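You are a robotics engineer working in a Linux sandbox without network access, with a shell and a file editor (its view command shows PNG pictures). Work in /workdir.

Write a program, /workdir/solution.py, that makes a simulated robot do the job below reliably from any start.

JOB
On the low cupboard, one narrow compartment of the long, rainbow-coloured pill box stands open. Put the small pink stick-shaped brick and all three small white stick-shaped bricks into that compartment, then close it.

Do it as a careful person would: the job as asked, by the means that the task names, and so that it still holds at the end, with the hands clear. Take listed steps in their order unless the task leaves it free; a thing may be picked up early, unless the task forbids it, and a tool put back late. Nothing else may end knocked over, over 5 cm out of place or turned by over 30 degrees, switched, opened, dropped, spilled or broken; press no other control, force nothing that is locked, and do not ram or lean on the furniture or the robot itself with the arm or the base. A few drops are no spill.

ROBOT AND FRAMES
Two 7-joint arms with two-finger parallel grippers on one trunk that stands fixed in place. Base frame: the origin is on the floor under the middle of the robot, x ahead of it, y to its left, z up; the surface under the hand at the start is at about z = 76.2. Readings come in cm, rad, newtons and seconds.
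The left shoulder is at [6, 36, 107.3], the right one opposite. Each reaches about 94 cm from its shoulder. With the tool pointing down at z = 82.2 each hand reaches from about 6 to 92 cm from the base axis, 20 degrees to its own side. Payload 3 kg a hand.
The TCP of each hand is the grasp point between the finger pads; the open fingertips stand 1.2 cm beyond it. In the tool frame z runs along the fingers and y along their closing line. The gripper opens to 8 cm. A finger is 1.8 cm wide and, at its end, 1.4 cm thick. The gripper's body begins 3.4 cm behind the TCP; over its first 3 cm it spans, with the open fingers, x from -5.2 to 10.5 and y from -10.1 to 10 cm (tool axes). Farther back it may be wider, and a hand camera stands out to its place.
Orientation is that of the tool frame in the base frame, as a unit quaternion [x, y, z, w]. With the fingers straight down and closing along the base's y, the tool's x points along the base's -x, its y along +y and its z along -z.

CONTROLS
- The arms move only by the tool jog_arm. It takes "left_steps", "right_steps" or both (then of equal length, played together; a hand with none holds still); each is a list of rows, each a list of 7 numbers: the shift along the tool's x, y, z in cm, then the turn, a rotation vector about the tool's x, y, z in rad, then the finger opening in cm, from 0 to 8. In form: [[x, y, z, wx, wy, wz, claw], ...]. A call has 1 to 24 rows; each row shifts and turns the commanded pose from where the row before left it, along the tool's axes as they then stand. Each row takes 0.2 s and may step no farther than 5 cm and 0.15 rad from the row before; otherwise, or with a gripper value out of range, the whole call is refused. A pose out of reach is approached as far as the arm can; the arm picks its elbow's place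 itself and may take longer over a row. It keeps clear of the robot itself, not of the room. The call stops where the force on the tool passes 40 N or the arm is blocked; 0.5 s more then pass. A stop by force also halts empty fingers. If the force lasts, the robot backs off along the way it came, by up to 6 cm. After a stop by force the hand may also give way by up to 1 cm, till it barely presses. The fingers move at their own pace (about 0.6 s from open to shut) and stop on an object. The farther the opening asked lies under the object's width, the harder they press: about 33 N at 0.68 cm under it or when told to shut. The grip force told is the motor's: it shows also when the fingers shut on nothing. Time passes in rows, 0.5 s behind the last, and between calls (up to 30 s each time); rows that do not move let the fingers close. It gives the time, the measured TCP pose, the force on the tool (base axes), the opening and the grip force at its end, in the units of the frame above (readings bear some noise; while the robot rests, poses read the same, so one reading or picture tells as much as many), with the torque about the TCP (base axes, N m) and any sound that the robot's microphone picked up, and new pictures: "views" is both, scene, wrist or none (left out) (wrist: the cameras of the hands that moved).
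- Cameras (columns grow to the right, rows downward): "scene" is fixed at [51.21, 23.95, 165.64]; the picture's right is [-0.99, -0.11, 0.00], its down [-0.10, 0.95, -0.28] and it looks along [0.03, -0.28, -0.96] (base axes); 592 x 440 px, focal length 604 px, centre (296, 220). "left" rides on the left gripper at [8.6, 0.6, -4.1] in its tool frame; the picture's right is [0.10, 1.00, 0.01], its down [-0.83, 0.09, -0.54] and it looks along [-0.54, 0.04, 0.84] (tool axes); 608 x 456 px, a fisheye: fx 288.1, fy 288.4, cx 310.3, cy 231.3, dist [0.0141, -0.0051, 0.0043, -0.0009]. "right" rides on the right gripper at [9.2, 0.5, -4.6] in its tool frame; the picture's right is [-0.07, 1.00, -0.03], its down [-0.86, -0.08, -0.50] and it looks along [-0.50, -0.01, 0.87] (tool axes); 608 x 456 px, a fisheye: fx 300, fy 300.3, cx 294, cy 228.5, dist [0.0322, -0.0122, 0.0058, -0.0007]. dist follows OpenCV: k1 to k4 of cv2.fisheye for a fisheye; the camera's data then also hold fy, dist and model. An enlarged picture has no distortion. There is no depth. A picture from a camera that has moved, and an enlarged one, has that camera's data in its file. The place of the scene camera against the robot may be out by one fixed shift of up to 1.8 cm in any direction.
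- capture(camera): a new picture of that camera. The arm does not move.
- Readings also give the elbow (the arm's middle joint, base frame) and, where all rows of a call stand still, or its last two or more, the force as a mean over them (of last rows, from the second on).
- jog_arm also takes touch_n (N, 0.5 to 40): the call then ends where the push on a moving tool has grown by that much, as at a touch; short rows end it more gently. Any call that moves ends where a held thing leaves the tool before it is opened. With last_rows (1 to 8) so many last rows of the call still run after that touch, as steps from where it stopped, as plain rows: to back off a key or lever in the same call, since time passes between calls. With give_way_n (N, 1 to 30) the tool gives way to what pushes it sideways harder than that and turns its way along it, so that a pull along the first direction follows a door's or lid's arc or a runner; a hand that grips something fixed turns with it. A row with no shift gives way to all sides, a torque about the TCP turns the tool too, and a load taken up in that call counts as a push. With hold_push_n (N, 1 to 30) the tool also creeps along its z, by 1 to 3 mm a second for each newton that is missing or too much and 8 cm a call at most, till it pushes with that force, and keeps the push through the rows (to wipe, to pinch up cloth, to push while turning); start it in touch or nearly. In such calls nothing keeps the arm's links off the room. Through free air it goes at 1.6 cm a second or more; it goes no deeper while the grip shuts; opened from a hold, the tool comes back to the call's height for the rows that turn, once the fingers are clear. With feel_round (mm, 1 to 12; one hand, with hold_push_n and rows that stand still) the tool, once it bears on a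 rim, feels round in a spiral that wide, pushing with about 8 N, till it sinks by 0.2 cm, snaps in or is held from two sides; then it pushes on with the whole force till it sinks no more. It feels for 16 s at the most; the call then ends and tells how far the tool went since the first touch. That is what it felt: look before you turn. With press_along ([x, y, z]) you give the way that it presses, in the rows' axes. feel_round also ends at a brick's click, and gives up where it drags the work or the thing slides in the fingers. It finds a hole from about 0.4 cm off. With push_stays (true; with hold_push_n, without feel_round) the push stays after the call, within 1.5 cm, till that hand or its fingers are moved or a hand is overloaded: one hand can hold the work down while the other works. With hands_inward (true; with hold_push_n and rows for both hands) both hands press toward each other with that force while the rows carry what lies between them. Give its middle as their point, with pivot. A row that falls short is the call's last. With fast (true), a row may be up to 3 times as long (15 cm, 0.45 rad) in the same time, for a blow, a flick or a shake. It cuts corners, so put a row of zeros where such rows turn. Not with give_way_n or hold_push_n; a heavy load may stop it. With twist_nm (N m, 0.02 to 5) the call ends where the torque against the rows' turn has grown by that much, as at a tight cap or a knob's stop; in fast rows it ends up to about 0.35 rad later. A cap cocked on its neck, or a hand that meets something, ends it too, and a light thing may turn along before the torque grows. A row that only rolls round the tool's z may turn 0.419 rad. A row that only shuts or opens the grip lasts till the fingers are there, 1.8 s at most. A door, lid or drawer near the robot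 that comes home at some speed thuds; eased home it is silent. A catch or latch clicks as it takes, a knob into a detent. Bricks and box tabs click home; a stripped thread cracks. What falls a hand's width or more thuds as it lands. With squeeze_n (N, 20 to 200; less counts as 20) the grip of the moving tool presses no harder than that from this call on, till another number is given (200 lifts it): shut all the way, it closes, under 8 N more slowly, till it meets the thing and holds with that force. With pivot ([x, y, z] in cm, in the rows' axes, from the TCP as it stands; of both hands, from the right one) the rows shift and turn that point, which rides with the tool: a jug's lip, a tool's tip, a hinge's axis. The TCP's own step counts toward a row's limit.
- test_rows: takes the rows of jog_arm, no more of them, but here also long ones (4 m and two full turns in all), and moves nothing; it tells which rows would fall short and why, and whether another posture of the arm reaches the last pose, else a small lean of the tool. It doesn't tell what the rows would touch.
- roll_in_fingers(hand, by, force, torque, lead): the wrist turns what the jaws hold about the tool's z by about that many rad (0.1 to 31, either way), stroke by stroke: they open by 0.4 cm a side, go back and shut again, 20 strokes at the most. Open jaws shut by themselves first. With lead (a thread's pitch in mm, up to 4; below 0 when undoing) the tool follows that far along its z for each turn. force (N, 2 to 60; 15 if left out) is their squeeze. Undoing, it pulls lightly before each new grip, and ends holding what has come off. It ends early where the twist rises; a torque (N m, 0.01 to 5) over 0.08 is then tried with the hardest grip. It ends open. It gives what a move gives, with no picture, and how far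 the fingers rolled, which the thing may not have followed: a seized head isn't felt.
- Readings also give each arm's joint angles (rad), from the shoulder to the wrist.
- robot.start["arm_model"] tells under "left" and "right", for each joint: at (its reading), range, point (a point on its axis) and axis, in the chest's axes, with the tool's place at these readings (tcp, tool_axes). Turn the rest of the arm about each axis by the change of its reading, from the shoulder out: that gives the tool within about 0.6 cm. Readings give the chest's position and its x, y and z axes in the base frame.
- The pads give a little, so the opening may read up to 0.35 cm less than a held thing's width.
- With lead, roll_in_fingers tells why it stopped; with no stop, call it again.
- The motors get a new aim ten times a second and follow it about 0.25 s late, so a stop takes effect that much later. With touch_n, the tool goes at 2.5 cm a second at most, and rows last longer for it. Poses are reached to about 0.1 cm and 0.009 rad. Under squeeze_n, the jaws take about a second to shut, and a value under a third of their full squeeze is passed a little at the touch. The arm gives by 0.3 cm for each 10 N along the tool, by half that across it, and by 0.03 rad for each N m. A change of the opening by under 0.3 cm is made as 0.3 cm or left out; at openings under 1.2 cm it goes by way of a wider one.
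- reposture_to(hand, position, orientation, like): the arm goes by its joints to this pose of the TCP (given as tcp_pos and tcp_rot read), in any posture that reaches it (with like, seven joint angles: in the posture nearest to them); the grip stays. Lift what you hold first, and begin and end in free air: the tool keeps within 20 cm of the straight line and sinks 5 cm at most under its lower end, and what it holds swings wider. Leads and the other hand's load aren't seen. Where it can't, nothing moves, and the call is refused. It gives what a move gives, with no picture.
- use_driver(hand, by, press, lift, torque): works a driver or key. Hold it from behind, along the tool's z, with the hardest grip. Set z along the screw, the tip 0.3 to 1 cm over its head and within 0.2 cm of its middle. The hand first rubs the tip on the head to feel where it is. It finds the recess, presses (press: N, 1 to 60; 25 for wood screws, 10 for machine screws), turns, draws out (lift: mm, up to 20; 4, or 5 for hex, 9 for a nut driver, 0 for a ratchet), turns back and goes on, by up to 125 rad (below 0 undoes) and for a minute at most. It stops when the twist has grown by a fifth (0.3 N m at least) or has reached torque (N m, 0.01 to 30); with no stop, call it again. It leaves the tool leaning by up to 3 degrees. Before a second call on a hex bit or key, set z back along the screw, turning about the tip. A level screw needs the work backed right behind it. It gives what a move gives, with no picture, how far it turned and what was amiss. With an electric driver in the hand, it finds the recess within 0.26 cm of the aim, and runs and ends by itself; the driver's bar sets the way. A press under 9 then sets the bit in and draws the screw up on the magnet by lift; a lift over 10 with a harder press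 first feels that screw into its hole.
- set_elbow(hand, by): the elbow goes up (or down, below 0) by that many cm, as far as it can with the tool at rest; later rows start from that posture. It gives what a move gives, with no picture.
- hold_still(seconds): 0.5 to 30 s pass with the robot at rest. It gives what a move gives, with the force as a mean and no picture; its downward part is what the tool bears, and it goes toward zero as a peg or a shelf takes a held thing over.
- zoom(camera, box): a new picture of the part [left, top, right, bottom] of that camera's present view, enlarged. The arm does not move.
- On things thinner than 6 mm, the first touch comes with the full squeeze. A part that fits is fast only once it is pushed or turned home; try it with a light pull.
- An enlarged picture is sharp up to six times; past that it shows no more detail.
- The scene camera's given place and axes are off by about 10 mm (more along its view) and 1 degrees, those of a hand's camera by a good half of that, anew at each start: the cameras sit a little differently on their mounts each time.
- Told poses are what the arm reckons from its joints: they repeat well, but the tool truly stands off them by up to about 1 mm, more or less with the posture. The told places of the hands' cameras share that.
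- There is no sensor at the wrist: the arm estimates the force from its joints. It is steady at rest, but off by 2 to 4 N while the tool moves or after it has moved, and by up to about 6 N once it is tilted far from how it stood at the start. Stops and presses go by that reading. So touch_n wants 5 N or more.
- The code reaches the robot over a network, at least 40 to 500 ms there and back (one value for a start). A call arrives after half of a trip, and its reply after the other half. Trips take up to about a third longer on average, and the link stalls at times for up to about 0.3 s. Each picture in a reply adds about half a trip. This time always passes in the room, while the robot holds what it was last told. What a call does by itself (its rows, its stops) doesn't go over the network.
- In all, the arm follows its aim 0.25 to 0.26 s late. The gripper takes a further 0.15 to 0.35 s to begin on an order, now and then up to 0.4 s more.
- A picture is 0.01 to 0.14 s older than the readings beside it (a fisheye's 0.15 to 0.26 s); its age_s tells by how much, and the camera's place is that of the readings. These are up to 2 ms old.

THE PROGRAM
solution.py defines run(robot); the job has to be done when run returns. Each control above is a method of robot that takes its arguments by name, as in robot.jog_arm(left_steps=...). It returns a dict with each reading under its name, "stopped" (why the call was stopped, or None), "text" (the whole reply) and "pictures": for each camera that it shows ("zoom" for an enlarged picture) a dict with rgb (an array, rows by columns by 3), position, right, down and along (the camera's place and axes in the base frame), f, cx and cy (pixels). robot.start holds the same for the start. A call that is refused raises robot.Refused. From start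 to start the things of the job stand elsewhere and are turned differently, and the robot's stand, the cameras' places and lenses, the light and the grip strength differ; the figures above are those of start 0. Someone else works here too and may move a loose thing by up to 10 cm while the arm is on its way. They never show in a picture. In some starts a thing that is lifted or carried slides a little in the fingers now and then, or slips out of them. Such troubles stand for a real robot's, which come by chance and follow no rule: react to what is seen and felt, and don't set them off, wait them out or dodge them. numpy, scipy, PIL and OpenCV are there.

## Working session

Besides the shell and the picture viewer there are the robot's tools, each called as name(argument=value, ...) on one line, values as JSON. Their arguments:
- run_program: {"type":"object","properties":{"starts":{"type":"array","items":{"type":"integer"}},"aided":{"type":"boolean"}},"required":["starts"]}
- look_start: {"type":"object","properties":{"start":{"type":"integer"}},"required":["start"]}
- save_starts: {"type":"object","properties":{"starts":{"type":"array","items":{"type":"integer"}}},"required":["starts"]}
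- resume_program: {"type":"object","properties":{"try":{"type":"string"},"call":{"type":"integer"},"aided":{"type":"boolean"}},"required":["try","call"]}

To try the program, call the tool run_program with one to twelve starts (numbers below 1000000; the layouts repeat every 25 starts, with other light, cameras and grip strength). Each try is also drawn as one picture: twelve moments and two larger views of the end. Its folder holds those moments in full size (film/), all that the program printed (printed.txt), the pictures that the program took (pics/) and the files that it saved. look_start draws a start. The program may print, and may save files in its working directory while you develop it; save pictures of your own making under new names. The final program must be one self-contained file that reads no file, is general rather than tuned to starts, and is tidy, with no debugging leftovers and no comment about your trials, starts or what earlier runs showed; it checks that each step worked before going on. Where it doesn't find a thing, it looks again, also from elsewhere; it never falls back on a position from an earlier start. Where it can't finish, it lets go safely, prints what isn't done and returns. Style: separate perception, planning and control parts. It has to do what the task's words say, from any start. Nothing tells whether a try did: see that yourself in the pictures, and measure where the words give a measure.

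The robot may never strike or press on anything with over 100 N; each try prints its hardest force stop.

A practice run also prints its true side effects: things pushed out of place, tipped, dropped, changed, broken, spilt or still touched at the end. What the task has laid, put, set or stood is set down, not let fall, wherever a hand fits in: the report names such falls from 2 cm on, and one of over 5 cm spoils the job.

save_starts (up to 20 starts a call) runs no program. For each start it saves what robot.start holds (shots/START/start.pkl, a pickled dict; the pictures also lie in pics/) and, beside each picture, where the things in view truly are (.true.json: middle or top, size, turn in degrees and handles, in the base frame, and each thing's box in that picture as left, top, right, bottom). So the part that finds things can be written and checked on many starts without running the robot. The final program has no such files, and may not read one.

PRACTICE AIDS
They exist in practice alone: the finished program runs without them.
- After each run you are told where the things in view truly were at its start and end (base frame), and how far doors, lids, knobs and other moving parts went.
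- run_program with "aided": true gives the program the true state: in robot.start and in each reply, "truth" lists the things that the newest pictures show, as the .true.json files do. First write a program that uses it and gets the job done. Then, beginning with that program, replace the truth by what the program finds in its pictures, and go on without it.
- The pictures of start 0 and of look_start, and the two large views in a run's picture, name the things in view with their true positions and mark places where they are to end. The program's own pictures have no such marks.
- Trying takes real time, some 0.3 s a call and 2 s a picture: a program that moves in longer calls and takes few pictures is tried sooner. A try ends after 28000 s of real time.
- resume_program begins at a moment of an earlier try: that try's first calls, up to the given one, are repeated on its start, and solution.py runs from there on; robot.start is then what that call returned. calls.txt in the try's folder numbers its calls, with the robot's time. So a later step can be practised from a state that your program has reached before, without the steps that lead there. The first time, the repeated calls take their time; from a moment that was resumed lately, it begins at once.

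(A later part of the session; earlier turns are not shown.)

run_program(starts=[8], aided=true)

```text
start 8: the program ran to its end; ended at 118 s after 49 calls; force stops 0; side effects: none; picture: runs/009_start8/film.png
truly, at the start (base frame, cm): four-stud brick middle [44.8, -3.9, 76.6], turned 9.0 degrees; parts box top [47.7, -16.5, 76.5], turned 177.0 degrees; four-stud brick middle [50.6, 14.8, 76.6], turned -43.0 degrees; four-stud brick middle [72.3, -10.0, 76.6], turned 13.0 degrees; four-stud brick middle [44.9, 2.0, 76.6], turned 93.0 degrees; flip middle [47.6, -19.9, 80.4], turned to 125.0 degrees (shut 0.0, open 125.0); lid middle [50.2, -37.9, 93.0], turned -107.0 degrees; glass storage jar middle [50.2, -37.9, 84.5], turned -107.0 degrees; closed brick ring middle [68.7, 14.3, 76.6], turned -79.0 degrees; wide brick middle [64.2, 24.2, 77.0], turned 107.0 degrees; three-stud brick middle [66.7, 24.3, 77.0], turned 79.0 degrees; wide brick middle [69.0, 24.5, 77.0], turned 100.0 degrees; flip middle [55.5, -16.8, 78.7], turned to -0.0 degrees (shut 0.0, open 125.0); flip middle [52.9, -16.7, 78.7], turned to -0.0 degrees (shut 0.0, open 125.0); square brick middle [63.9, 28.1, 77.0], turned 83.0 degrees; square brick middle [66.2, 27.9, 77.0], turned 81.0 degrees
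truly, at the end (base frame, cm): four-stud brick middle [44.8, -3.9, 76.6], turned 9.0 degrees; parts box top [47.7, -16.5, 76.5], turned 177.0 degrees; four-stud brick middle [50.6, 14.8, 76.6], turned -43.0 degrees; four-stud brick middle [72.3, -10.0, 76.6], turned 13.0 degrees; four-stud brick middle [44.9, 2.0, 76.6], turned 93.0 degrees; flip middle [47.6, -19.9, 80.4], turned to 125.0 degrees (shut 0.0, open 125.0); brick roof slab middle [61.7, 0.0, 76.6], turned -148.0 degrees; closed brick ring middle [68.7, 14.3, 76.6], turned -79.0 degrees; wide brick middle [64.2, 24.2, 77.0], turned 107.0 degrees; kitchen scale tare button middle [41.3, 21.7, 78.2], slid to -0.0 (shut 0.0, open 0.2); three-stud brick middle [66.7, 24.3, 77.0], turned 79.0 degrees; wide brick middle [69.0, 24.5, 77.0], turned 100.0 degrees; square brick middle [63.9, 28.1, 77.0], turned 83.0 degrees; flip middle [52.9, -16.7, 78.7], turned to -0.0 degrees (shut 0.0, open 125.0); flip middle [55.5, -16.8, 78.7], turned to -0.0 degrees (shut 0.0, open 125.0); flip middle [50.3, -16.5, 78.7], turned to -0.0 degrees (shut 0.0, open 125.0)
truly, parts that move: flip turns from 0 (shut) to 125 (open) degrees: 125 at the start, 125 to 125 on the way, 125 at the end; flip turns from 0 (shut) to 125 (open) degrees: -0 at the start, -0 to -0 on the way, -0 at the end; flip turns from 0 (shut) to 125 (open) degrees: -0 at the start, -0 to -0 on the way, -0 at the end; flip turns from 0 (shut) to 125 (open) degrees: -0 at the start, -0 to -0 on the way, -0 at the end; flip turns from 0 (shut) to 125 (open) degrees: -0 at the start, -0 to -0 on the way, -0 at the end; flip turns from 0 (shut) to 125 (open) degrees: -0 at the start, -0 to -0 on the way, -0 at the end; kitchen scale tare button slides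 from 0 (shut) to 2 (open) mm: -0 at the start, -0 to -0 on the way, -0 at the end; flip turns from 0 (shut) to 125 (open) degrees: -0 at the start, -0 to -0 on the way, -0 at the end
Frame(origin=array([55.71,  0.69, 75.96]), yaw=np.float64(0.05235987755982989), scale=1.0) [ 8.44  0.35 -4.44] [ 0.27  0.16 -0.02 -0.   -0.   -0.01]
(180, 0) tcp [16.13  2.93  9.11] wall -0.21 43 table 11.53 45 True
(180, -16) tcp [17.52  3.01  8.99] wall 0.18 43 table 8.67 45 True
(180, -24) tcp [18.39  2.96  8.88] wall 0.35 41 table 6.97 45 True
no way 270 0
(0, 0) tcp [10.39  3.05  9.01] wall -0.84 45 table 11.45 45 True
(0, 48) tcp [18.56  2.98  8.81] wall -1.87 45 table 7.77 41 True
down tcp [-0.09  5.96  2.99] wall 20.34 0 table -2.14 45 True
```

```bash
cd /workdir; ls; wc -l src/*.py dev/*.py; cat src/00_head.py src/01_pose.py src/10_view.py
```

```text
dev
pics
runs
shots
solution.py
src
start0
tmp
    83 src/00_head.py
    40 src/01_pose.py
    79 src/10_view.py
    89 src/11_edges.py
   208 src/12_things.py
   100 src/13_bricks.py
    95 src/20_arm.py
    86 src/21_scene.py
   298 src/22_plan.py
   161 src/30_arms.py
    95 src/31_survey.py
   258 src/40_job.py
     2 src/90_run.py
    59 dev/base.py
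     6 dev/build.py
     8 dev/ed.py
    20 dev/fing.py
    16 dev/hooks.py
    39 dev/iktest.py
    50 dev/kin.py
    42 dev/lib.py
    14 dev/mont.py
    18 dev/ortho0.py
    11 dev/scenes.py
    12 dev/show.py
    20 dev/t.py
    14 dev/t2.py
     9 dev/t3.py
     9 dev/t4.py
    16 dev/t5.py
    15 dev/t6.py
    11 dev/t7.py
    15 dev/t8.py
    24 dev/t9.py
    20 dev/t_cal.py
    11 dev/touch.py
    74 dev/wrap.py
  2127 total
"""Puts the pink and the three white stick bricks into the pill box's open compartment and shuts it.

Perception calibrates each hand camera on its own finger pads and finds the cupboard top, the jar,
the pill box and the bricks. Planning picks grips and paths that keep the whole arm clear of the
wall, the jar and the open lid. Control carries them out and checks each step by sight and touch.

Lengths are in cm and angles in rad, in the base frame unless a name or comment says otherwise.
"""

import contextlib
import copy
import itertools
from dataclasses import dataclass, field, replace

import cv2
import numpy as np
from scipy.optimize import least_squares
from scipy.spatial.transform import Rotation

HANDS = ("left", "right")
CAMERAS = (*HANDS, "scene")
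UP = np.array([0.0, 0.0, 1.0])
FISHEYE_LIMIT = 1.12            # widest angle from a hand camera's axis that shows anything

# The job
WANTED = {"pink": 1, "white": 3}
NOMINAL_TOP = 76.2              # first guess at the height of the cupboard top; it is then measured
TOP_SIZE = (42.0, 90.0)         # depth and length of the cupboard top
BRICK_LENGTH, BRICK_WIDTH, BRICK_HEIGHT = 2.8, 0.7, 0.6
WALL_GAP = 0.5                  # between the top's rear edge and the wall
JAR_RADIUS, JAR_HEIGHT = 5.0, 18.0
CLUTTER_HEIGHT = 2.4            # of the trays, the scale and whatever else lies about

# The pill box in its own frame: origin on the cupboard under its middle, x from the red lid to
# the purple one, y toward the hinges.
LID_HUES = (2, 24, 52, 130, 203, 245, 295)
PITCH = 2.6
LID_HALF_WIDTH, TAB_FRONT, LID_BACK = 1.22, -2.46, 2.1
RIM_HEIGHT, LID_TOP = 2.2, 2.55
HINGE = np.array([0.0, 2.1, 2.38])
LID_LENGTH, LID_WIDE_OPEN = 4.55, np.radians(125)

# The fingers in the tool frame
FINGERTIP, FINGER_HALF_WIDTH, TIP_ROUNDING = 1.23, 0.875, 0.02
FULL_GAP, RELEASE_GAP = 8.0, 1.3
SQUEEZE = 25                    # N


# ======================================================================================
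# Geometry
# ======================================================================================

def wrap(angle, period=2 * np.pi):
    return (angle + period / 2) % period - period / 2


def heading(yaw):
    return np.array([np.cos(yaw), np.sin(yaw), 0.0])


def rotation(vector):
    return Rotation.from_rotvec(vector).as_matrix()


def rotation_vector(matrix):
    return Rotation.from_matrix(matrix).as_rotvec()


def turned(yaw):
    cos, sin = np.cos(yaw), np.sin(yaw)
    return np.array([[cos, -sin, 0.0], [sin, cos, 0.0], [0.0, 0.0, 1.0]])


def at_height(xy, height):
    xy = np.asarray(xy, float)[..., :2]
    return np.concatenate([xy, np.broadcast_to(height, xy.shape[:-1])[..., None]], axis=-1)


def lattice(*ranges):
    """All combinations of the given values, one to a row."""
    return np.stack(np.meshgrid(*ranges, indexing="ij"), axis=-1).reshape(-1, len(ranges)).astype(float)


def tool_axes(yaw, lean):
    """The tool's axes, as columns, for one or many headings of its x and leans about its y."""
    cos, sin, flat, rise = np.cos(yaw), np.sin(yaw), np.cos(lean), np.sin(lean)
    axes = np.array([[cos * flat, sin, cos * rise], [sin * flat, -cos, sin * rise], [rise, 0 * rise, -flat]])
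    return np.moveaxis(axes, (0, 1), (-2, -1))


@dataclass(frozen=True)
class Pose:
    """A tool pose: the TCP, the heading of the tool's x, and a lean about the closing line.

    A positive lean raises the hand camera. The yaw is not wrapped, so it tells how far the wrist
    is wound.
    """
    position: np.ndarray
    yaw: float
    lean: float = 0.0

    @classmethod
    def of(cls, values):
        return cls(np.array(values[:3], float), float(values[3]), float(values[4]))

    @property
    def values(self):
        return np.array([*self.position, self.yaw, self.lean])

    @property
    def axes(self):
        return tool_axes(self.yaw, self.lean)

    def to_base(self, points):
        return self.position + np.asarray(points, float) @ self.axes.T

    def to_local(self, points):
        return (np.asarray(points, float) - self.position) @ self.axes

    def moved(self, shift):
        return replace(self, position=self.position + shift)


# ======================================================================================
# Perception: cameras
# ======================================================================================

class View:
    """A picture together with the camera that took it."""

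    def __init__(self, picture, position=None, axes=None):
        self.rgb = np.asarray(picture["rgb"], np.float32)
        self.position = np.array(picture["position"] if position is None else position, float)
        told = [picture["right"], picture["down"], picture["along"]]
        self.axes = np.array(told if axes is None else axes, float)
        self.focal = np.array([picture["f"], picture.get("fy", picture["f"])])
        self.centre = np.array([picture["cx"], picture["cy"]]) - 0.5
        self.dist = picture["dist"] if picture.get("model") == "fisheye" else None
        self.size = np.array(self.rgb.shape[1::-1])
        self.usable = np.ones(self.rgb.shape[:2], np.uint8)

    def project(self, points):
        """Pixels of base-frame points; those behind the camera land far outside."""
        local = (np.asarray(points, float) - self.position) @ self.axes.T
        if self.dist is None:
            gain = 1.0 / np.maximum(local[..., 2], 1e-3)
        else:
            radius = np.maximum(np.hypot(local[..., 0], local[..., 1]), 1e-9)
            angle = np.arctan2(radius, local[..., 2])
            bend = 1 + sum(k * angle ** (2 * i + 2) for i, k in enumerate(self.dist))
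            gain = np.where(angle < FISHEYE_LIMIT, angle * bend, 50.0) / radius
        return np.clip(self.centre + self.focal * local[..., :2] * gain[..., None], -2e4, 2e4)

    def pixels_per_cm(self, point):
        return self.focal[0] / max((point - self.position) @ self.axes[2], 1.0)

    def blurred(self, by, point):
        """The view with its grain smoothed away over so many cm at a point."""
        smooth = copy.copy(self)
        smooth.rgb = cv2.GaussianBlur(self.rgb, (0, 0), max(by * self.pixels_per_cm(point), 0.8))
        return smooth

    def sees(self, points):
        return read(self.usable, self.project(points), cv2.INTER_NEAREST) > 0

    def hide(self, corners):
        """Marks the part of the picture that a convex body covers as not usable."""
        pixels = self.project(corners)
        pixels = pixels[np.abs(pixels).max(axis=1) < 5000]
        if len(pixels) > 2:
            cv2.fillConvexPoly(self.usable, cv2.convexHull(pixels.astype(np.int32)), 0)


def read(image, pixels, interpolation=cv2.INTER_LINEAR):
    """Values of an image at an array of pixels; zero outside it."""
    pixels = np.asarray(pixels, np.float32)
    count = pixels.size // 2
    table = np.resize(pixels, (count // 256 + 1, 256, 2))
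    values = cv2.remap(image, table, None, interpolation).reshape(-1, *image.shape[2:])
    return values[:count].reshape(pixels.shape[:-1] + image.shape[2:])


class Grid:
    """A level raster in the base frame: its columns run along x and its rows along y."""

    def __init__(self, low, high, step):
        self.low, self.step = np.array(low[:2], float), step
        x, y = np.meshgrid(np.arange(low[0], high[0], step), np.arange(low[1], high[1], step))
        self.xy = np.dstack([x, y])

    def cells(self, xy):
        return (np.asarray(xy)[..., :2] - self.low) / self.step

    def place(self, cells):
        return self.low + np.asarray(cells) * self.step

    def picture(self, view, height):
        """A view redrawn as seen from straight above, and where it holds anything."""
        pixels = view.project(at_height(self.xy, height))
        return read(view.rgb, pixels), read(view.usable, pixels, cv2.INTER_NEAREST) > 0
```

```bash
cd /workdir; cat src/11_edges.py src/12_things.py
```

```text
def edge_probes(edges, count):
    """Points along picture edges (start, end, a point inside) and their outward normals."""
    start, end, inside = np.moveaxis(edges, -2, 0)
    normal = (end - start)[..., ::-1] * [1, -1]
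    normal /= np.maximum(np.linalg.norm(normal, axis=-1, keepdims=True), 1e-9)
    normal *= np.sign(np.sum(normal * (start - inside), axis=-1, keepdims=True))
    share = np.linspace(0, 1, count)[:, None]
    return start[..., None, :] * (1 - share) + end[..., None, :] * share, normal[..., None, :]


def fit_edges(model, images, guess, spread, reaches, least_drop, count=10):
    """Fits a model's edges to the places where images fall off from bright inside to dark outside.

    model(params) gives the edges in pixels, and images holds one image for each edge. The params
    are tied to the guess by their spread. Gives the params and the share of probes that fit.
    """
    params = guess = np.array(guess, float)
    agreeing = 0.0
    for reach in reaches:
        points, normals = edge_probes(model(params), count)
        offsets = np.linspace(-1.4, 1.4, 57) * reach
        pixels = points[:, :, None] + normals[:, :, None] * offsets[:, None]
        profile = np.array([read(image, row) for image, row in zip(images, pixels)])
        windows = np.lib.stride_tricks.sliding_window_view(profile, 17, axis=2)
        kernel = np.sin(np.linspace(0, 2 * np.pi, 19))[1:-1]
        drop = windows @ kernel / kernel[:8].sum()
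        found = points + normals * offsets[8:-8][drop.argmax(axis=2)][..., None]
        sizes = np.array([image.shape[1::-1] for image in images])[:, None, None]
        inside = np.all((pixels >= 0) & (pixels <= sizes - 1), axis=(2, 3))
        weight = inside * np.clip(drop.max(axis=2) / least_drop - 0.5, 0, 1)

        def misses(trial):
            return np.sum((edge_probes(model(trial), count)[0] - found) * normals, axis=2) * 4 / reach

        def residuals(trial):
            miss = misses(trial)
            softened = np.sign(miss) * np.sqrt(np.log1p(miss ** 2))
            return np.concatenate([(softened * weight).ravel(), (trial - guess) / spread])

        params = least_squares(residuals, params, x_scale=spread, max_nfev=15).x
        agreeing = np.sum((np.abs(misses(params)) < 2) * weight) / max(inside.sum(), inside.size / 2)
    return params, agreeing


# ======================================================================================
# Perception: where a hand camera truly sits
# ======================================================================================

def pad_edges(side, gap):
    """The edges of a black finger pad that its hand camera sees, in the tool frame."""
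    x, top, tip, pad, link = FINGER_HALF_WIDTH, -0.56, 0.99, 0.937, 0.862
    edges = np.array([
        [[x, 0.15, tip], [x, 0.8, tip], [x, 0.5, 0.5]],
        [[x, pad, -0.45], [x, pad, 0.8], [x, 0.5, 0.2]],
        [[0.7, link, top], [-0.7, link, top], [0.0, 0.5, top]],
        [[-x, 0.1, top], [-x, 0.75, top], [0.0, 0.4, top]],
        [[-x, 0.0, -0.5], [-x, 0.0, -0.15], [0.0, 0.0, -0.3]]])
    return (edges + [0, gap / 2, 0]) * [1, side, 1]


def remounted(view, correction):
    """The view with its camera shifted and turned along and about its own axes."""
    moved = copy.copy(view)
    moved.position = view.position + correction[:3] @ view.axes
    moved.axes = rotation(correction[3:]).T @ view.axes
    return moved


def fit_mounting(views, edges):
    """The correction of a hand camera that puts the pads where its close-ups of them show them."""
    darkness = [-np.log(view.rgb.mean(axis=2) + 8) + 6 for view in views]
    span = np.arange(-2.0, 2.01, 0.16)
    shifts = lattice(span, span, span[::2])
    contrast = 0.0
    for view, image, edge in zip(views, darkness, edges):
        points, normals = edge_probes(view.project(edge - (shifts @ view.axes)[:, None, None]), 4)
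        blurred = cv2.GaussianBlur(image, (0, 0), 3)
        step = normals * view.focal[0] * 0.016
        inner, outer = read(blurred, points - step), read(blurred, points + step)
        contrast += np.where(outer > 0, np.clip(inner - outer, -0.6, 0.6), 0).sum(axis=(1, 2))

    def model(correction):
        return np.concatenate([remounted(v, correction).project(e) for v, e in zip(views, edges)])

    guess = np.concatenate([shifts[contrast.argmax()], np.zeros(3)])
    images = [image for image, edge in zip(darkness, edges) for _ in edge]
    return fit_edges(model, images, guess, [1, 1, 1, 0.004, 0.004, 0.004], (18, 10, 6, 5), 0.25)


# ======================================================================================
# Perception: colours
# ======================================================================================

def chroma(rgb):
    """Colour apart from brightness: the logarithms of red over green and of blue over green."""
    level = np.log(np.asarray(rgb, np.float32) + 3)
    return level[..., ::2] - level[..., 1:2]


def ramp(value, low, high):
    return np.clip((value - low) / (high - low), 0, 1).astype(np.float32)


def lid_likeness(rgb):
    """For each lid, how much each pixel has that lid's colour."""
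    hue, saturation, value = np.moveaxis(cv2.cvtColor(rgb / 255, cv2.COLOR_RGB2HSV), -1, 0)
    maps = []
    for lid_hue in LID_HUES:
        warm = lid_hue < 90
        vivid = ramp(saturation, 0.6, 0.8) if warm else ramp(saturation, 0.25, 0.5)
        near = np.exp(-0.5 * (wrap(hue - lid_hue, 360) / (11 if warm else 19)) ** 2)
        maps.append((vivid * near * ramp(value, 0.06, 0.12)).astype(np.float32))
    return maps


def likeness(rgb, colour, tolerance):
    """1 where a pixel has the given colour at any brightness, falling to 0 at the tolerance."""
    def shares(values):
        return (values + 2) / (values + 2).sum(axis=-1, keepdims=True)
    return ramp(np.linalg.norm(shares(rgb) - shares(colour), axis=-1), tolerance, 0.2 * tolerance)


def wood_chroma(rgb):
    """The commonest wood-like colour among some pixels."""
    rgb = rgb.reshape(-1, 3)
    rgb = rgb[::len(rgb) // 5000 + 1]
    values = chroma(rgb[(rgb.max(axis=1) > 25) & (rgb.max(axis=1) < 254)])
    values = values[(np.abs(values - [0.35, -0.5]) < [0.33, 0.4]).all(axis=1)]
    if len(values) < 10:
        return np.array([0.35, -0.5])
    seeds = values[::len(values) // 100 + 1]
    near = np.linalg.norm(values - seeds[:, None], axis=2) < 0.1
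    return np.median(values[near[near.sum(axis=1).argmax()]], axis=0)


def wood_around(view, centre, radius, edge_distance=None):
    """The colour of the wood around a place; only inside the top's edge, if that is known."""
    offsets = np.linspace(-radius, radius, 50)
    points = centre + lattice(offsets, offsets, [0])
    if edge_distance:
        points = points[edge_distance(points) > 0]
    return wood_chroma(read(view.rgb, view.project(points))[view.sees(points)])


def woodness(tint):
    """How much a colour, given relative to the cupboard's, is the cupboard's."""
    paler, other = tint @ [-0.5, 0.87], tint @ [0.87, 0.5]
    return np.exp(-0.5 * ((paler / 0.13) ** 2 + (other / 0.07) ** 2)).astype(np.float32)


# ======================================================================================
# Perception: the pill box, the cupboard top and the jar
# ======================================================================================

@dataclass(frozen=True)
class Frame:
    """A level frame on the cupboard top."""
    origin: np.ndarray
    yaw: float
    scale: float = 1.0

    def to_base(self, points):
        return self.origin + self.scale * np.asarray(points, float) @ turned(self.yaw).T

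    def to_local(self, points):
        return (np.asarray(points, float) - self.origin) @ turned(self.yaw) / self.scale

    def moved(self, shift):
        return replace(self, origin=self.origin + shift)


def lid_x(index):
    return (index - len(LID_HUES) // 2) * PITCH


def spot_box(view, height):
    """The best match for the row of coloured lids in a wide picture, and how good it is (0 to 1)."""
    grid = Grid((10, -100), (115, 100), 0.4)
    rgb, seen = grid.picture(view, height + LID_TOP)
    maps = [cv2.GaussianBlur(np.sqrt(found) * seen, (0, 0), 1.2) for found in lid_likeness(rgb)]
    cool = sum(np.sqrt(cv2.blur(found, (25, 25)) + 1e-6) for found in maps[3:])
    near = np.array(np.unravel_index(cool.argmax(), cool.shape))[::-1]
    centres = near + lattice(np.arange(-28, 29), np.arange(-28, 29))
    best = (-1.0, None)
    for yaw in np.radians(np.arange(0, 360, 4)):
        scores = sum(read(found, centres + (turned(yaw) @ [lid_x(i), y, 0])[:2] / grid.step)
                     for i, found in enumerate(maps) for y in (-1.4, 1.4)) / (2 * len(maps) - 2)
        if scores.max() > best[0]:
            best = scores.max(), Frame(at_height(grid.place(centres[scores.argmax()]), height), yaw)
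    return best[1], best[0]


def lid_pixels(view, box, index, front=-1.85, back=1.85):
    points = box.to_base(lattice(lid_x(index) + np.linspace(-0.9, 0.9, 12),
                                 np.linspace(front, back, 16), [LID_TOP]))
    return read(view.rgb, view.project(points))[view.sees(points)]


def lid_cover(view, box, index):
    """How much of the front of a compartment shows its lid's colour; None if it is out of sight."""
    pixels = lid_pixels(view, box, index, back=-1.0)
    return None if len(pixels) < 60 else float(np.mean(lid_likeness(pixels[None])[index] > 0.15))


def prism_edges(sides, middle, low, high, eye):
    """The outline that an upright prism shows to an eye: a side's foot if it is seen, else its top."""
    edges = []
    for start, end in np.asarray(sides, float):
        outward = (end - start)[::-1] * [1, -1]
        outward *= np.sign(outward @ (start - middle))
        height = low if outward @ (eye[:2] - start) > 0 else high
        edges.append(at_height([start, end, middle], height))
    return np.array(edges)


def fit_box(view, guess, height_known, reach=1.2):
    """Fits the outlines of the shut lids in a close-up. Gives the box and how well it fits."""
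    smooth = cv2.GaussianBlur(view.rgb, (0, 0), 1.0)
    eye = guess.to_local(view.position)
    edges, images = [], []
    for index in range(len(LID_HUES)):
        pixels = lid_pixels(view, guess, index)
        own = pixels[lid_likeness(pixels[None])[index][0] > 0.15] if len(pixels) else []
        if len(own) < 60 or (lid_cover(view, guess, index) or 0) < 0.3:
            continue
        x, half = lid_x(index), LID_HALF_WIDTH
        ends = [[(x - 0.9, LID_BACK), (x + 0.9, LID_BACK)], [(x - 0.5, TAB_FRONT), (x + 0.5, TAB_FRONT)]]
        flanks = [[(x + side, -1.7), (x + side, 1.7)] for side in (-half, half)]
        edges += [*prism_edges(ends, (x, 0), RIM_HEIGHT + 0.05, LID_TOP, eye),
                  *prism_edges(flanks, (x, 0), LID_TOP - 0.1, LID_TOP, eye)]
        images += [likeness(smooth, np.median(own, axis=0), 0.2)] * 4
    if len(edges) < 12:
        return guess, 0.0

    def box(params):
        return Frame(params[:3], *params[3:])

    pixels_per_cm = view.pixels_per_cm(guess.to_base([0, 0, LID_TOP]))
    spread = [3, 3, 0.002, 0.3, 0.02] if height_known else [3, 3, 1, 0.3, 0.0002]
    reaches = np.maximum(np.array([reach, 0.6 * reach, 0.4, 0.25, 0.15, 0.15]) * pixels_per_cm, 3.5)
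    params, quality = fit_edges(lambda p: view.project(box(p).to_base(edges)), images,
                                [*guess.origin, guess.yaw, guess.scale], spread, reaches, 0.25, 6)
    return box(params), quality


def find_top(views, box):
    """The cupboard top's frame, with x toward the wall, from the outline of the wood around the box."""
    grid = Grid(box.origin - 90, box.origin + 90, 0.5)
    wood, weight = 0.0, 1e-3
    for view in views:
        rgb, seen = grid.picture(view, box.origin[2])
        tint = chroma(cv2.GaussianBlur(rgb, (0, 0), 0.7)) - wood_around(view, box.origin, 15)
        wood, weight = wood + (ramp(woodness(tint), 0.05, 0.4) - 0.5) * seen, weight + seen
    wood = (wood / np.maximum(weight, 1)).astype(np.float32)
    depth, length = (int(size / grid.step) for size in TOP_SIZE)
    across, along = np.arange(-50, 50, grid.step), np.arange(-85, 85, grid.step)
    local = lattice(across, along, [0]).reshape(len(across), len(along), 3)
    best = (-np.inf, None)
    for yaw in np.radians(np.arange(-70, 70.1, 1.0)):
        sums = cv2.integral(read(wood, grid.cells(Frame(box.origin, yaw).to_base(local))))
        rows, columns = len(across) - depth - 12, len(along) - length - 12

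        def total(first_row, last_row, first_column, last_column):
            def corner(row, column):
                return sums[6 + row:6 + row + rows, 6 + column:6 + column + columns]
            return (corner(last_row, last_column) - corner(first_row, last_column)
                    - corner(last_row, first_column) + corner(first_row, first_column))

        score = (0.1 * total(0, depth, 0, length)
                 + 2 * (total(depth - 4, depth, 0, length) - total(depth, depth + 4, 0, length))
                 + total(0, depth, 0, 6) - total(0, depth, -6, 0)
                 + total(0, depth, length - 6, length) - total(0, depth, length, length + 6))
        row, column = np.unravel_index(score.argmax(), score.shape)
        if score[row, column] > best[0]:
            middle = local[row + 6 + depth // 2, column + 6 + length // 2] - [0.25, 0.25, 0]
            best = score[row, column], Frame(Frame(box.origin, yaw).to_base(middle), yaw)
    return best[1]


def find_jar(views, top):
    """The foot of the tall glass jar, found by its round yellow lid, and how clearly it shows."""
    grid = Grid(top.origin - 60, top.origin + 60, 0.4)
    on_top = (np.abs(top.to_local(at_height(grid.xy, 0))[..., :2]) < np.array(TOP_SIZE) / 2).all(axis=2)
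    places = grid.xy[on_top]
    circle = np.array([heading(angle)[:2] for angle in np.radians(np.arange(0, 360, 15))])
    score = 0.0
    for view in views:
        rgb, seen = grid.picture(view, top.origin[2] + JAR_HEIGHT - 0.8)
        tint = chroma(cv2.GaussianBlur(rgb, (0, 0), 0.8)) - wood_around(view, top.origin, 18)
        yellowness = np.where(seen, tint @ [-0.5, -0.87], np.nan).astype(np.float32)
        core, inner, outer = (read(yellowness, grid.cells(places[:, None] + radius * circle), cv2.INTER_NEAREST)
                              for radius in (JAR_RADIUS / 2, JAR_RADIUS - 0.6, JAR_RADIUS + 1.0))
        even = ramp(np.abs(inner - core), 0.2, 0.1) * ramp(core, 0.04, 0.15) * ramp(core, 1.2, 0.9)
        score = score + np.nan_to_num(even * ramp(inner - outer, 0.05, 0.2)).mean(axis=1) ** 2
    return at_height(places[score.argmax()], top.origin[2]), float(score.max())
```

```bash
cd /workdir; cat src/13_bricks.py src/20_arm.py src/21_scene.py
```

```text
# ======================================================================================
# Perception: bricks
# ======================================================================================

@dataclass(frozen=True, eq=False)
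class Brick:
    colour: str
    frame: Frame            # origin under its middle, x along its length
    score: float = 1.0


def brick_likeness(rgb, wood):
    """For each wanted colour, how much each pixel has it; and how much it is bare wood."""
    tint = chroma(rgb) - wood
    redder, bluer = tint[..., 0], tint[..., 1]
    white = ramp(tint @ [-0.5, 0.87], 0.08, 0.26) * ramp(redder, 0.1, 0.0) * ramp(redder, -0.75, -0.6)
    pink = ramp(redder, 0.1, 0.35) * ramp(bluer - 0.45 * redder, -0.02, 0.12)
    return {"white": white, "pink": pink}, ramp(woodness(tint), 0.05, 0.4)


def stick_scores(image, cells, yaw, step):
    """How well a stick of the brick's size, at each cell and this heading, stands out in an image."""
    def mean(xs, ys):
        return read(image, cells[:, None] + lattice(xs, ys) @ turned(yaw)[:2, :2].T / step).mean(axis=1)

    half, whole = np.array([0.2, 0.6, 1.05]), np.linspace(-1, 1, 5)
    body = np.minimum(mean(half, [-0.07, 0.07]), mean(-half, [-0.07, 0.07]))
    around = np.sort([mean([2.0, 2.4], [0]), mean([-2.0, -2.4], [0]), mean(whole, [1]), mean(whole, [-1])], axis=0)
    return body - 0.3 * around[3] - 0.8 * around[2]


def spot_bricks(view, tile, radius, wood):
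    """Stick-shaped patches of a wanted colour that lie on wood, in a square around a frame."""
    centre, reach = tile.origin, radius * np.abs(heading(tile.yaw)).sum() + 2.5
    grid = Grid(centre - reach, centre + reach, 0.1)
    points = at_height(grid.xy, centre[2])
    rgb, seen = grid.picture(view.blurred(0.04, centre), centre[2] + BRICK_HEIGHT / 2)
    colours, bare = brick_likeness(rgb, wood)
    possible = seen & (cv2.blur(bare, (31, 31)) > 0.25) & (np.abs(tile.to_local(points)) < radius).all(axis=2)
    rim = np.concatenate([lattice(np.linspace(-2, 2, 9), [-1, 1], [0]), lattice([-2, 2], [-0.5, 0, 0.5], [0])])
    bricks, yaws = [], np.radians(np.arange(0, 180, 10))
    for colour, image in colours.items():
        places = points[possible & (image > 0.4)]
        if not len(places):
            continue
        image = cv2.GaussianBlur(image, (0, 0), 1.0)
        scores = np.array([stick_scores(image, grid.cells(places), yaw, grid.step) for yaw in yaws])
        score, best_yaw = scores.max(axis=0), yaws[scores.argmax(axis=0)]
        while score.max() > 0.45:
            frame = Frame(places[score.argmax()], best_yaw[score.argmax()])
            if read(bare * seen, grid.cells(frame.to_base(rim))).mean() > 0.35:
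                bricks.append(Brick(colour, frame, float(score.max())))
            score[(np.abs(frame.to_local(places)) < [1.85, 0.8, 1]).all(axis=1)] = 0
    return bricks


def fit_brick(view, brick, wood):
    """Fits a lying brick's outline in a close-up. Its score falls by the share that does not fit."""
    image = brick_likeness(view.blurred(0.025, brick.frame.origin).rgb, wood)[0][brick.colour]
    x, y, foot = BRICK_LENGTH / 2, BRICK_WIDTH / 2, brick.frame.origin[2]
    sides = ([[(-x + 0.15, s * y), (x - 0.15, s * y)] for s in (-1, 1)]
             + [[(s * x, -y + 0.1), (s * x, y - 0.1)] for s in (-1, 1)])
    edges = prism_edges(sides, (0, 0), 0.0, 0.47, brick.frame.to_local(view.position))

    def frame(params):
        return Frame(at_height(params[:2], foot), params[2])

    reaches = np.maximum(np.array([0.45, 0.3, 0.22]) * view.pixels_per_cm(brick.frame.origin), 3.5)
    params, quality = fit_edges(lambda p: view.project(frame(p).to_base(edges)), [image] * 4,
                                [*brick.frame.origin[:2], brick.frame.yaw], [1, 1, 0.5], reaches, 0.3)
    return Brick(brick.colour, frame(params), brick.score * quality)


def distinct(bricks):
    """The bricks, the clearest first, without second sightings of the same one."""
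    kept = []
    for brick in sorted(bricks, key=lambda found: -found.score):
        if brick.score > 0.55 and not any(np.linalg.norm(brick.frame.origin - other.frame.origin) < 1.5
                   and abs(wrap(brick.frame.yaw - other.frame.yaw, np.pi)) < 0.3 for other in kept):
            kept.append(brick)
    return kept


def bare_wood(view, grid, centre, wood):
    """Where on a grid a view shows the bare cupboard top."""
    rgb, seen = grid.picture(view.blurred(0.1, centre), centre[2])
    return ((brick_likeness(rgb, wood)[1] > 0.1) & seen).astype(np.uint8)


def free_room(bare, grid, scene):
    """For each cell, the signed distance to the nearest thing on the top other than the job's bricks."""
    points = at_height(grid.xy, scene.height)
    taken = (bare == 0) & (scene.edge_distance(points) > 1)
    for brick in scene.bricks:
        taken &= (np.abs(brick.frame.to_local(points)) > [2.1, 1.1, 9]).any(axis=2)
    taken = cv2.morphologyEx(taken.astype(np.uint8), cv2.MORPH_OPEN, np.ones((3, 3), np.uint8))
    outside, inside = (cv2.distanceTransform(part, cv2.DIST_L2, 5) for part in (1 - taken, taken))
    return (outside - inside) * grid.step


# ======================================================================================
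# Planning: the arm's shape and motion
# ======================================================================================

def balls(xs, ys, zs, radius):
    return lattice(xs, ys, zs, [radius])


HAND_BALLS = np.concatenate([
    balls([-0.6, 0.6], np.linspace(-9.0, 9.0, 13), [-4.6], 1.3),     # gripper body, lower edge
    balls([0], np.linspace(-7.6, 7.6, 7), [-7.8], 3.0),              # gripper body
    balls([-3.7], [-0.9, 0.9], [-6.0, -8.0], 1.9),                   # housing on its back
    balls([9.4], [0], [-5.3], 2.5),                                  # camera
    balls([6.0], [0], [-8.0], 1.6),                                  # camera bracket
    balls([0], [-6.5, 6.5], [-12.0], 3.2),                           # handle and cable
    balls([0], [0], [-12.5, -16.0, -20.0, -24.5], 4.9)])             # last two links


def finger_balls(gap):
    half = gap / 2
    return np.concatenate([balls([-0.25, 0.25], [-half - 0.72, half + 0.72], [0.5], 0.78),
                           balls([0], [-half - 1.2, half + 1.2], [-0.9], 1.0),
                           balls([0], [-half - 1.8, half + 1.8], [-2.4], 1.1)])


def turns_about(axis, angles):
    skew = np.cross(np.eye(3), axis)
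    angles = angles[:, None, None]
    return np.eye(3) + np.sin(angles) * skew + (1 - np.cos(angles)) * skew @ skew


class ArmModel:
    """Kinematics of one arm, for many postures at once."""

    LIMIT_MARGINS, LEAST_BEND = np.array([0.3, 0.3, 0.3, 0.2, 0.3, 0.3, 0.3]), 0.68

    def __init__(self, model, chest, chest_axes):
        chest_axes = np.array(chest_axes)
        self.rest, self.limits = np.array(model["at"]), np.array(model["range"])
        self.points = chest + np.array(model["point"]) @ chest_axes
        self.axes = np.array(model["axis"]) @ chest_axes
        self.axes /= np.linalg.norm(self.axes, axis=1, keepdims=True)
        self.tcp = chest + np.array(model["tcp"]) @ chest_axes
        self.tool_axes = (np.array(model["tool_axes"]) @ chest_axes).T

    def forward(self, joints):
        """The TCP, the tool's axes, and a point on and the direction of each joint's axis."""
        turn, shift = np.tile(np.eye(3), (len(joints), 1, 1)), np.zeros((len(joints), 3))
        points, axes = [], []
        for point, axis, angles in zip(self.points, self.axes, (joints - self.rest).T):
            points.append(turn @ point + shift)
            axes.append(turn @ axis)
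            turn = turn @ turns_about(axis, angles)
            shift = points[-1] - turn @ point
        return turn @ self.tcp + shift, turn @ self.tool_axes, np.stack(points, 1), np.stack(axes, 1)

    def follow(self, joints, paths):
        """The postures that the least joint motion gives along paths of (x, y, z, yaw, lean).

        Also gives the joint angle to spare at each pose; it is negative where the pose is out of reach.
        """
        joints = np.tile(joints, (len(paths), 1))
        postures, spares = [], []
        for poses in np.moveaxis(paths, 1, 0):
            wanted = tool_axes(poses[:, 3], poses[:, 4])
            for _ in range(3):
                tcp, tool, points, axes = self.forward(joints)
                twist = np.cross(tool, wanted, axis=1).sum(axis=2) / 2
                error = np.concatenate([(poses[:, :3] - tcp) / 100, twist], axis=1)
                jacobian = np.concatenate([np.cross(axes, tcp[:, None] - points) / 100, axes], axis=2)
                damped = jacobian.transpose(0, 2, 1) @ jacobian + 1e-4 * np.eye(6)
                step = (jacobian @ np.linalg.solve(damped, error[..., None]))[..., 0]
                joints = joints + step / np.maximum(np.abs(step).max(axis=1, keepdims=True) / 0.5, 1)
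            spare = np.minimum(joints - self.limits[:, 0], self.limits[:, 1] - joints) - self.LIMIT_MARGINS
            spare = np.minimum(spare.min(axis=1), joints[:, 3] - self.LEAST_BEND)
            postures.append(joints)
            spares.append(np.where(np.abs(error).max(axis=1) < 0.003, spare, -9.0))
        return np.stack(postures, 1), np.stack(spares, 1)

    def shape(self, joints, gap):
        """Centres and radii of balls that cover the fingers, the hand, the wrist and the forearm."""
        tcp, tool, points, axes = self.forward(joints)
        on_tool = np.concatenate([finger_balls(gap), HAND_BALLS])
        elbow, wrist, flange = points[:, 3], points[:, 4], points[:, 6]
        back = axes[:, 4] * np.sign(np.sum(axes[:, 4] * (elbow - wrist), axis=1, keepdims=True))
        aside = axes[:, 5] * np.sign(self.axes[5, 1])
        on_arm = [((wrist + flange) / 2, 5.0), (wrist, 5.3), (wrist + 4 * aside, 5.3),
                  (wrist + 8.3 * aside, 5.3), (wrist + 8 * aside + 6 * back, 4.5),
                  (wrist + 6 * aside + 12 * back, 4.5), (wrist + 3 * aside + 18 * back, 5.5),
                  (wrist + 24 * back, 6.2), (wrist + 31 * back, 6.2), (elbow, 9.0)]
        centres = np.concatenate([tcp[:, None] + on_tool[:, :3] @ tool.transpose(0, 2, 1),
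                                  np.stack([centre for centre, _ in on_arm], 1)], axis=1)
        return centres, np.concatenate([on_tool[:, 3], [radius for _, radius in on_arm]])


# ======================================================================================
# Planning: the room for the arm
# ======================================================================================

def block_distance(local, low, high):
    """Signed distance of points from an axis-parallel block."""
    beyond = np.maximum(low - local, local - high)
    return np.linalg.norm(np.maximum(beyond, 0), axis=-1) + np.minimum(beyond.max(axis=-1), 0)


def lid_axes(angle):
    """Across the lid, from its hinge to its tab, and out of its upper face; in the box's frame."""
    cos, sin = np.cos(angle), np.sin(angle)
    return np.array([[1.0, 0.0, 0.0], [0.0, -cos, sin], [0.0, sin, cos]])


@dataclass
class Scene:
    """What is known of the things on the cupboard."""
    top: Frame
    box: Frame
    compartment: int
    jar: np.ndarray = None
    lid_angle: float = LID_WIDE_OPEN
    bricks: list = field(default_factory=list)
    grid: Grid = None
    room: np.ndarray = None     # on the grid: distance to the nearest thing that is not bare wood

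    @property
    def height(self):
        return self.top.origin[2]

    @property
    def opening(self):
        """The box's frame, moved to the middle of the open compartment."""
        return replace(self.box, origin=self.box.to_base([lid_x(self.compartment), 0, 0]))

    def box_corners(self):
        return self.box.to_base(lattice([-9.3, 9.3], [-2.2, 2.2], [0, RIM_HEIGHT]))

    def edge_distance(self, points):
        return (np.array(TOP_SIZE) / 2 - np.abs(self.top.to_local(points)[..., :2])).min(axis=-1)

    def box_distance(self, points):
        return block_distance(self.box.to_local(points), [-9.25, -2.4, -9], [9.25, 2.15, LID_TOP])

    def lid_distance(self, points):
        local = (self.opening.to_local(points) - HINGE) @ lid_axes(self.lid_angle).T
        return block_distance(local, [-1.25, 0, -0.15], [1.25, LID_LENGTH, 0.15])

    def tall_distance(self, points):
        """Distance from the jar and the wall, with room for switches and door handles on the wall."""
        x, y, z = np.moveaxis(self.top.to_local(points), -1, 0)
        fittings = np.maximum(2 * ramp(z, 32, 42), 9 * ramp(np.abs(y) - TOP_SIZE[1] / 2, -5, 20))
        distance = TOP_SIZE[0] / 2 + WALL_GAP - fittings - x
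        if self.jar is not None:
            local = np.stack([np.linalg.norm((points - self.jar)[..., :2], axis=-1), z], axis=-1)
            distance = np.minimum(distance, block_distance(local, -99, [JAR_RADIUS + 0.4, JAR_HEIGHT]))
        return distance

    def low_distance(self, points, but=None):
        """Distance from the things that lie on the cupboard, but for one brick."""
        above = points[..., 2] - self.height - CLUTTER_HEIGHT
        room = read(self.room, self.grid.cells(points))
        distance = np.minimum(block_distance(np.stack([room, above], axis=-1), -99, 0), self.box_distance(points))
        for brick in self.bricks:
            if brick is not but:
                size = np.array([BRICK_LENGTH / 2, BRICK_WIDTH / 2, BRICK_HEIGHT])
                distance = np.minimum(distance, block_distance(brick.frame.to_local(points), -size, size))
        return distance

    def clearance(self, centres, radii, at_work):
        """The least gap between an arm's balls and the things, for each posture.

        A hand at work may go down among the low things; on its way it has to stay above them all.
        """
        fingers = np.arange(len(radii)) < len(finger_balls(0))
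        height = centres[..., 2] - self.height
        if at_work:
            distance = np.where(fingers, np.inf, np.minimum(self.low_distance(centres), height) + 0.4)
        else:
            distance = height - np.where(fingers, LID_TOP - 1, LID_TOP)
        distance = np.minimum(distance, self.lid_distance(centres) + 0.4)
        return (np.minimum(distance, self.tall_distance(centres)) - radii).min(axis=-1)
```

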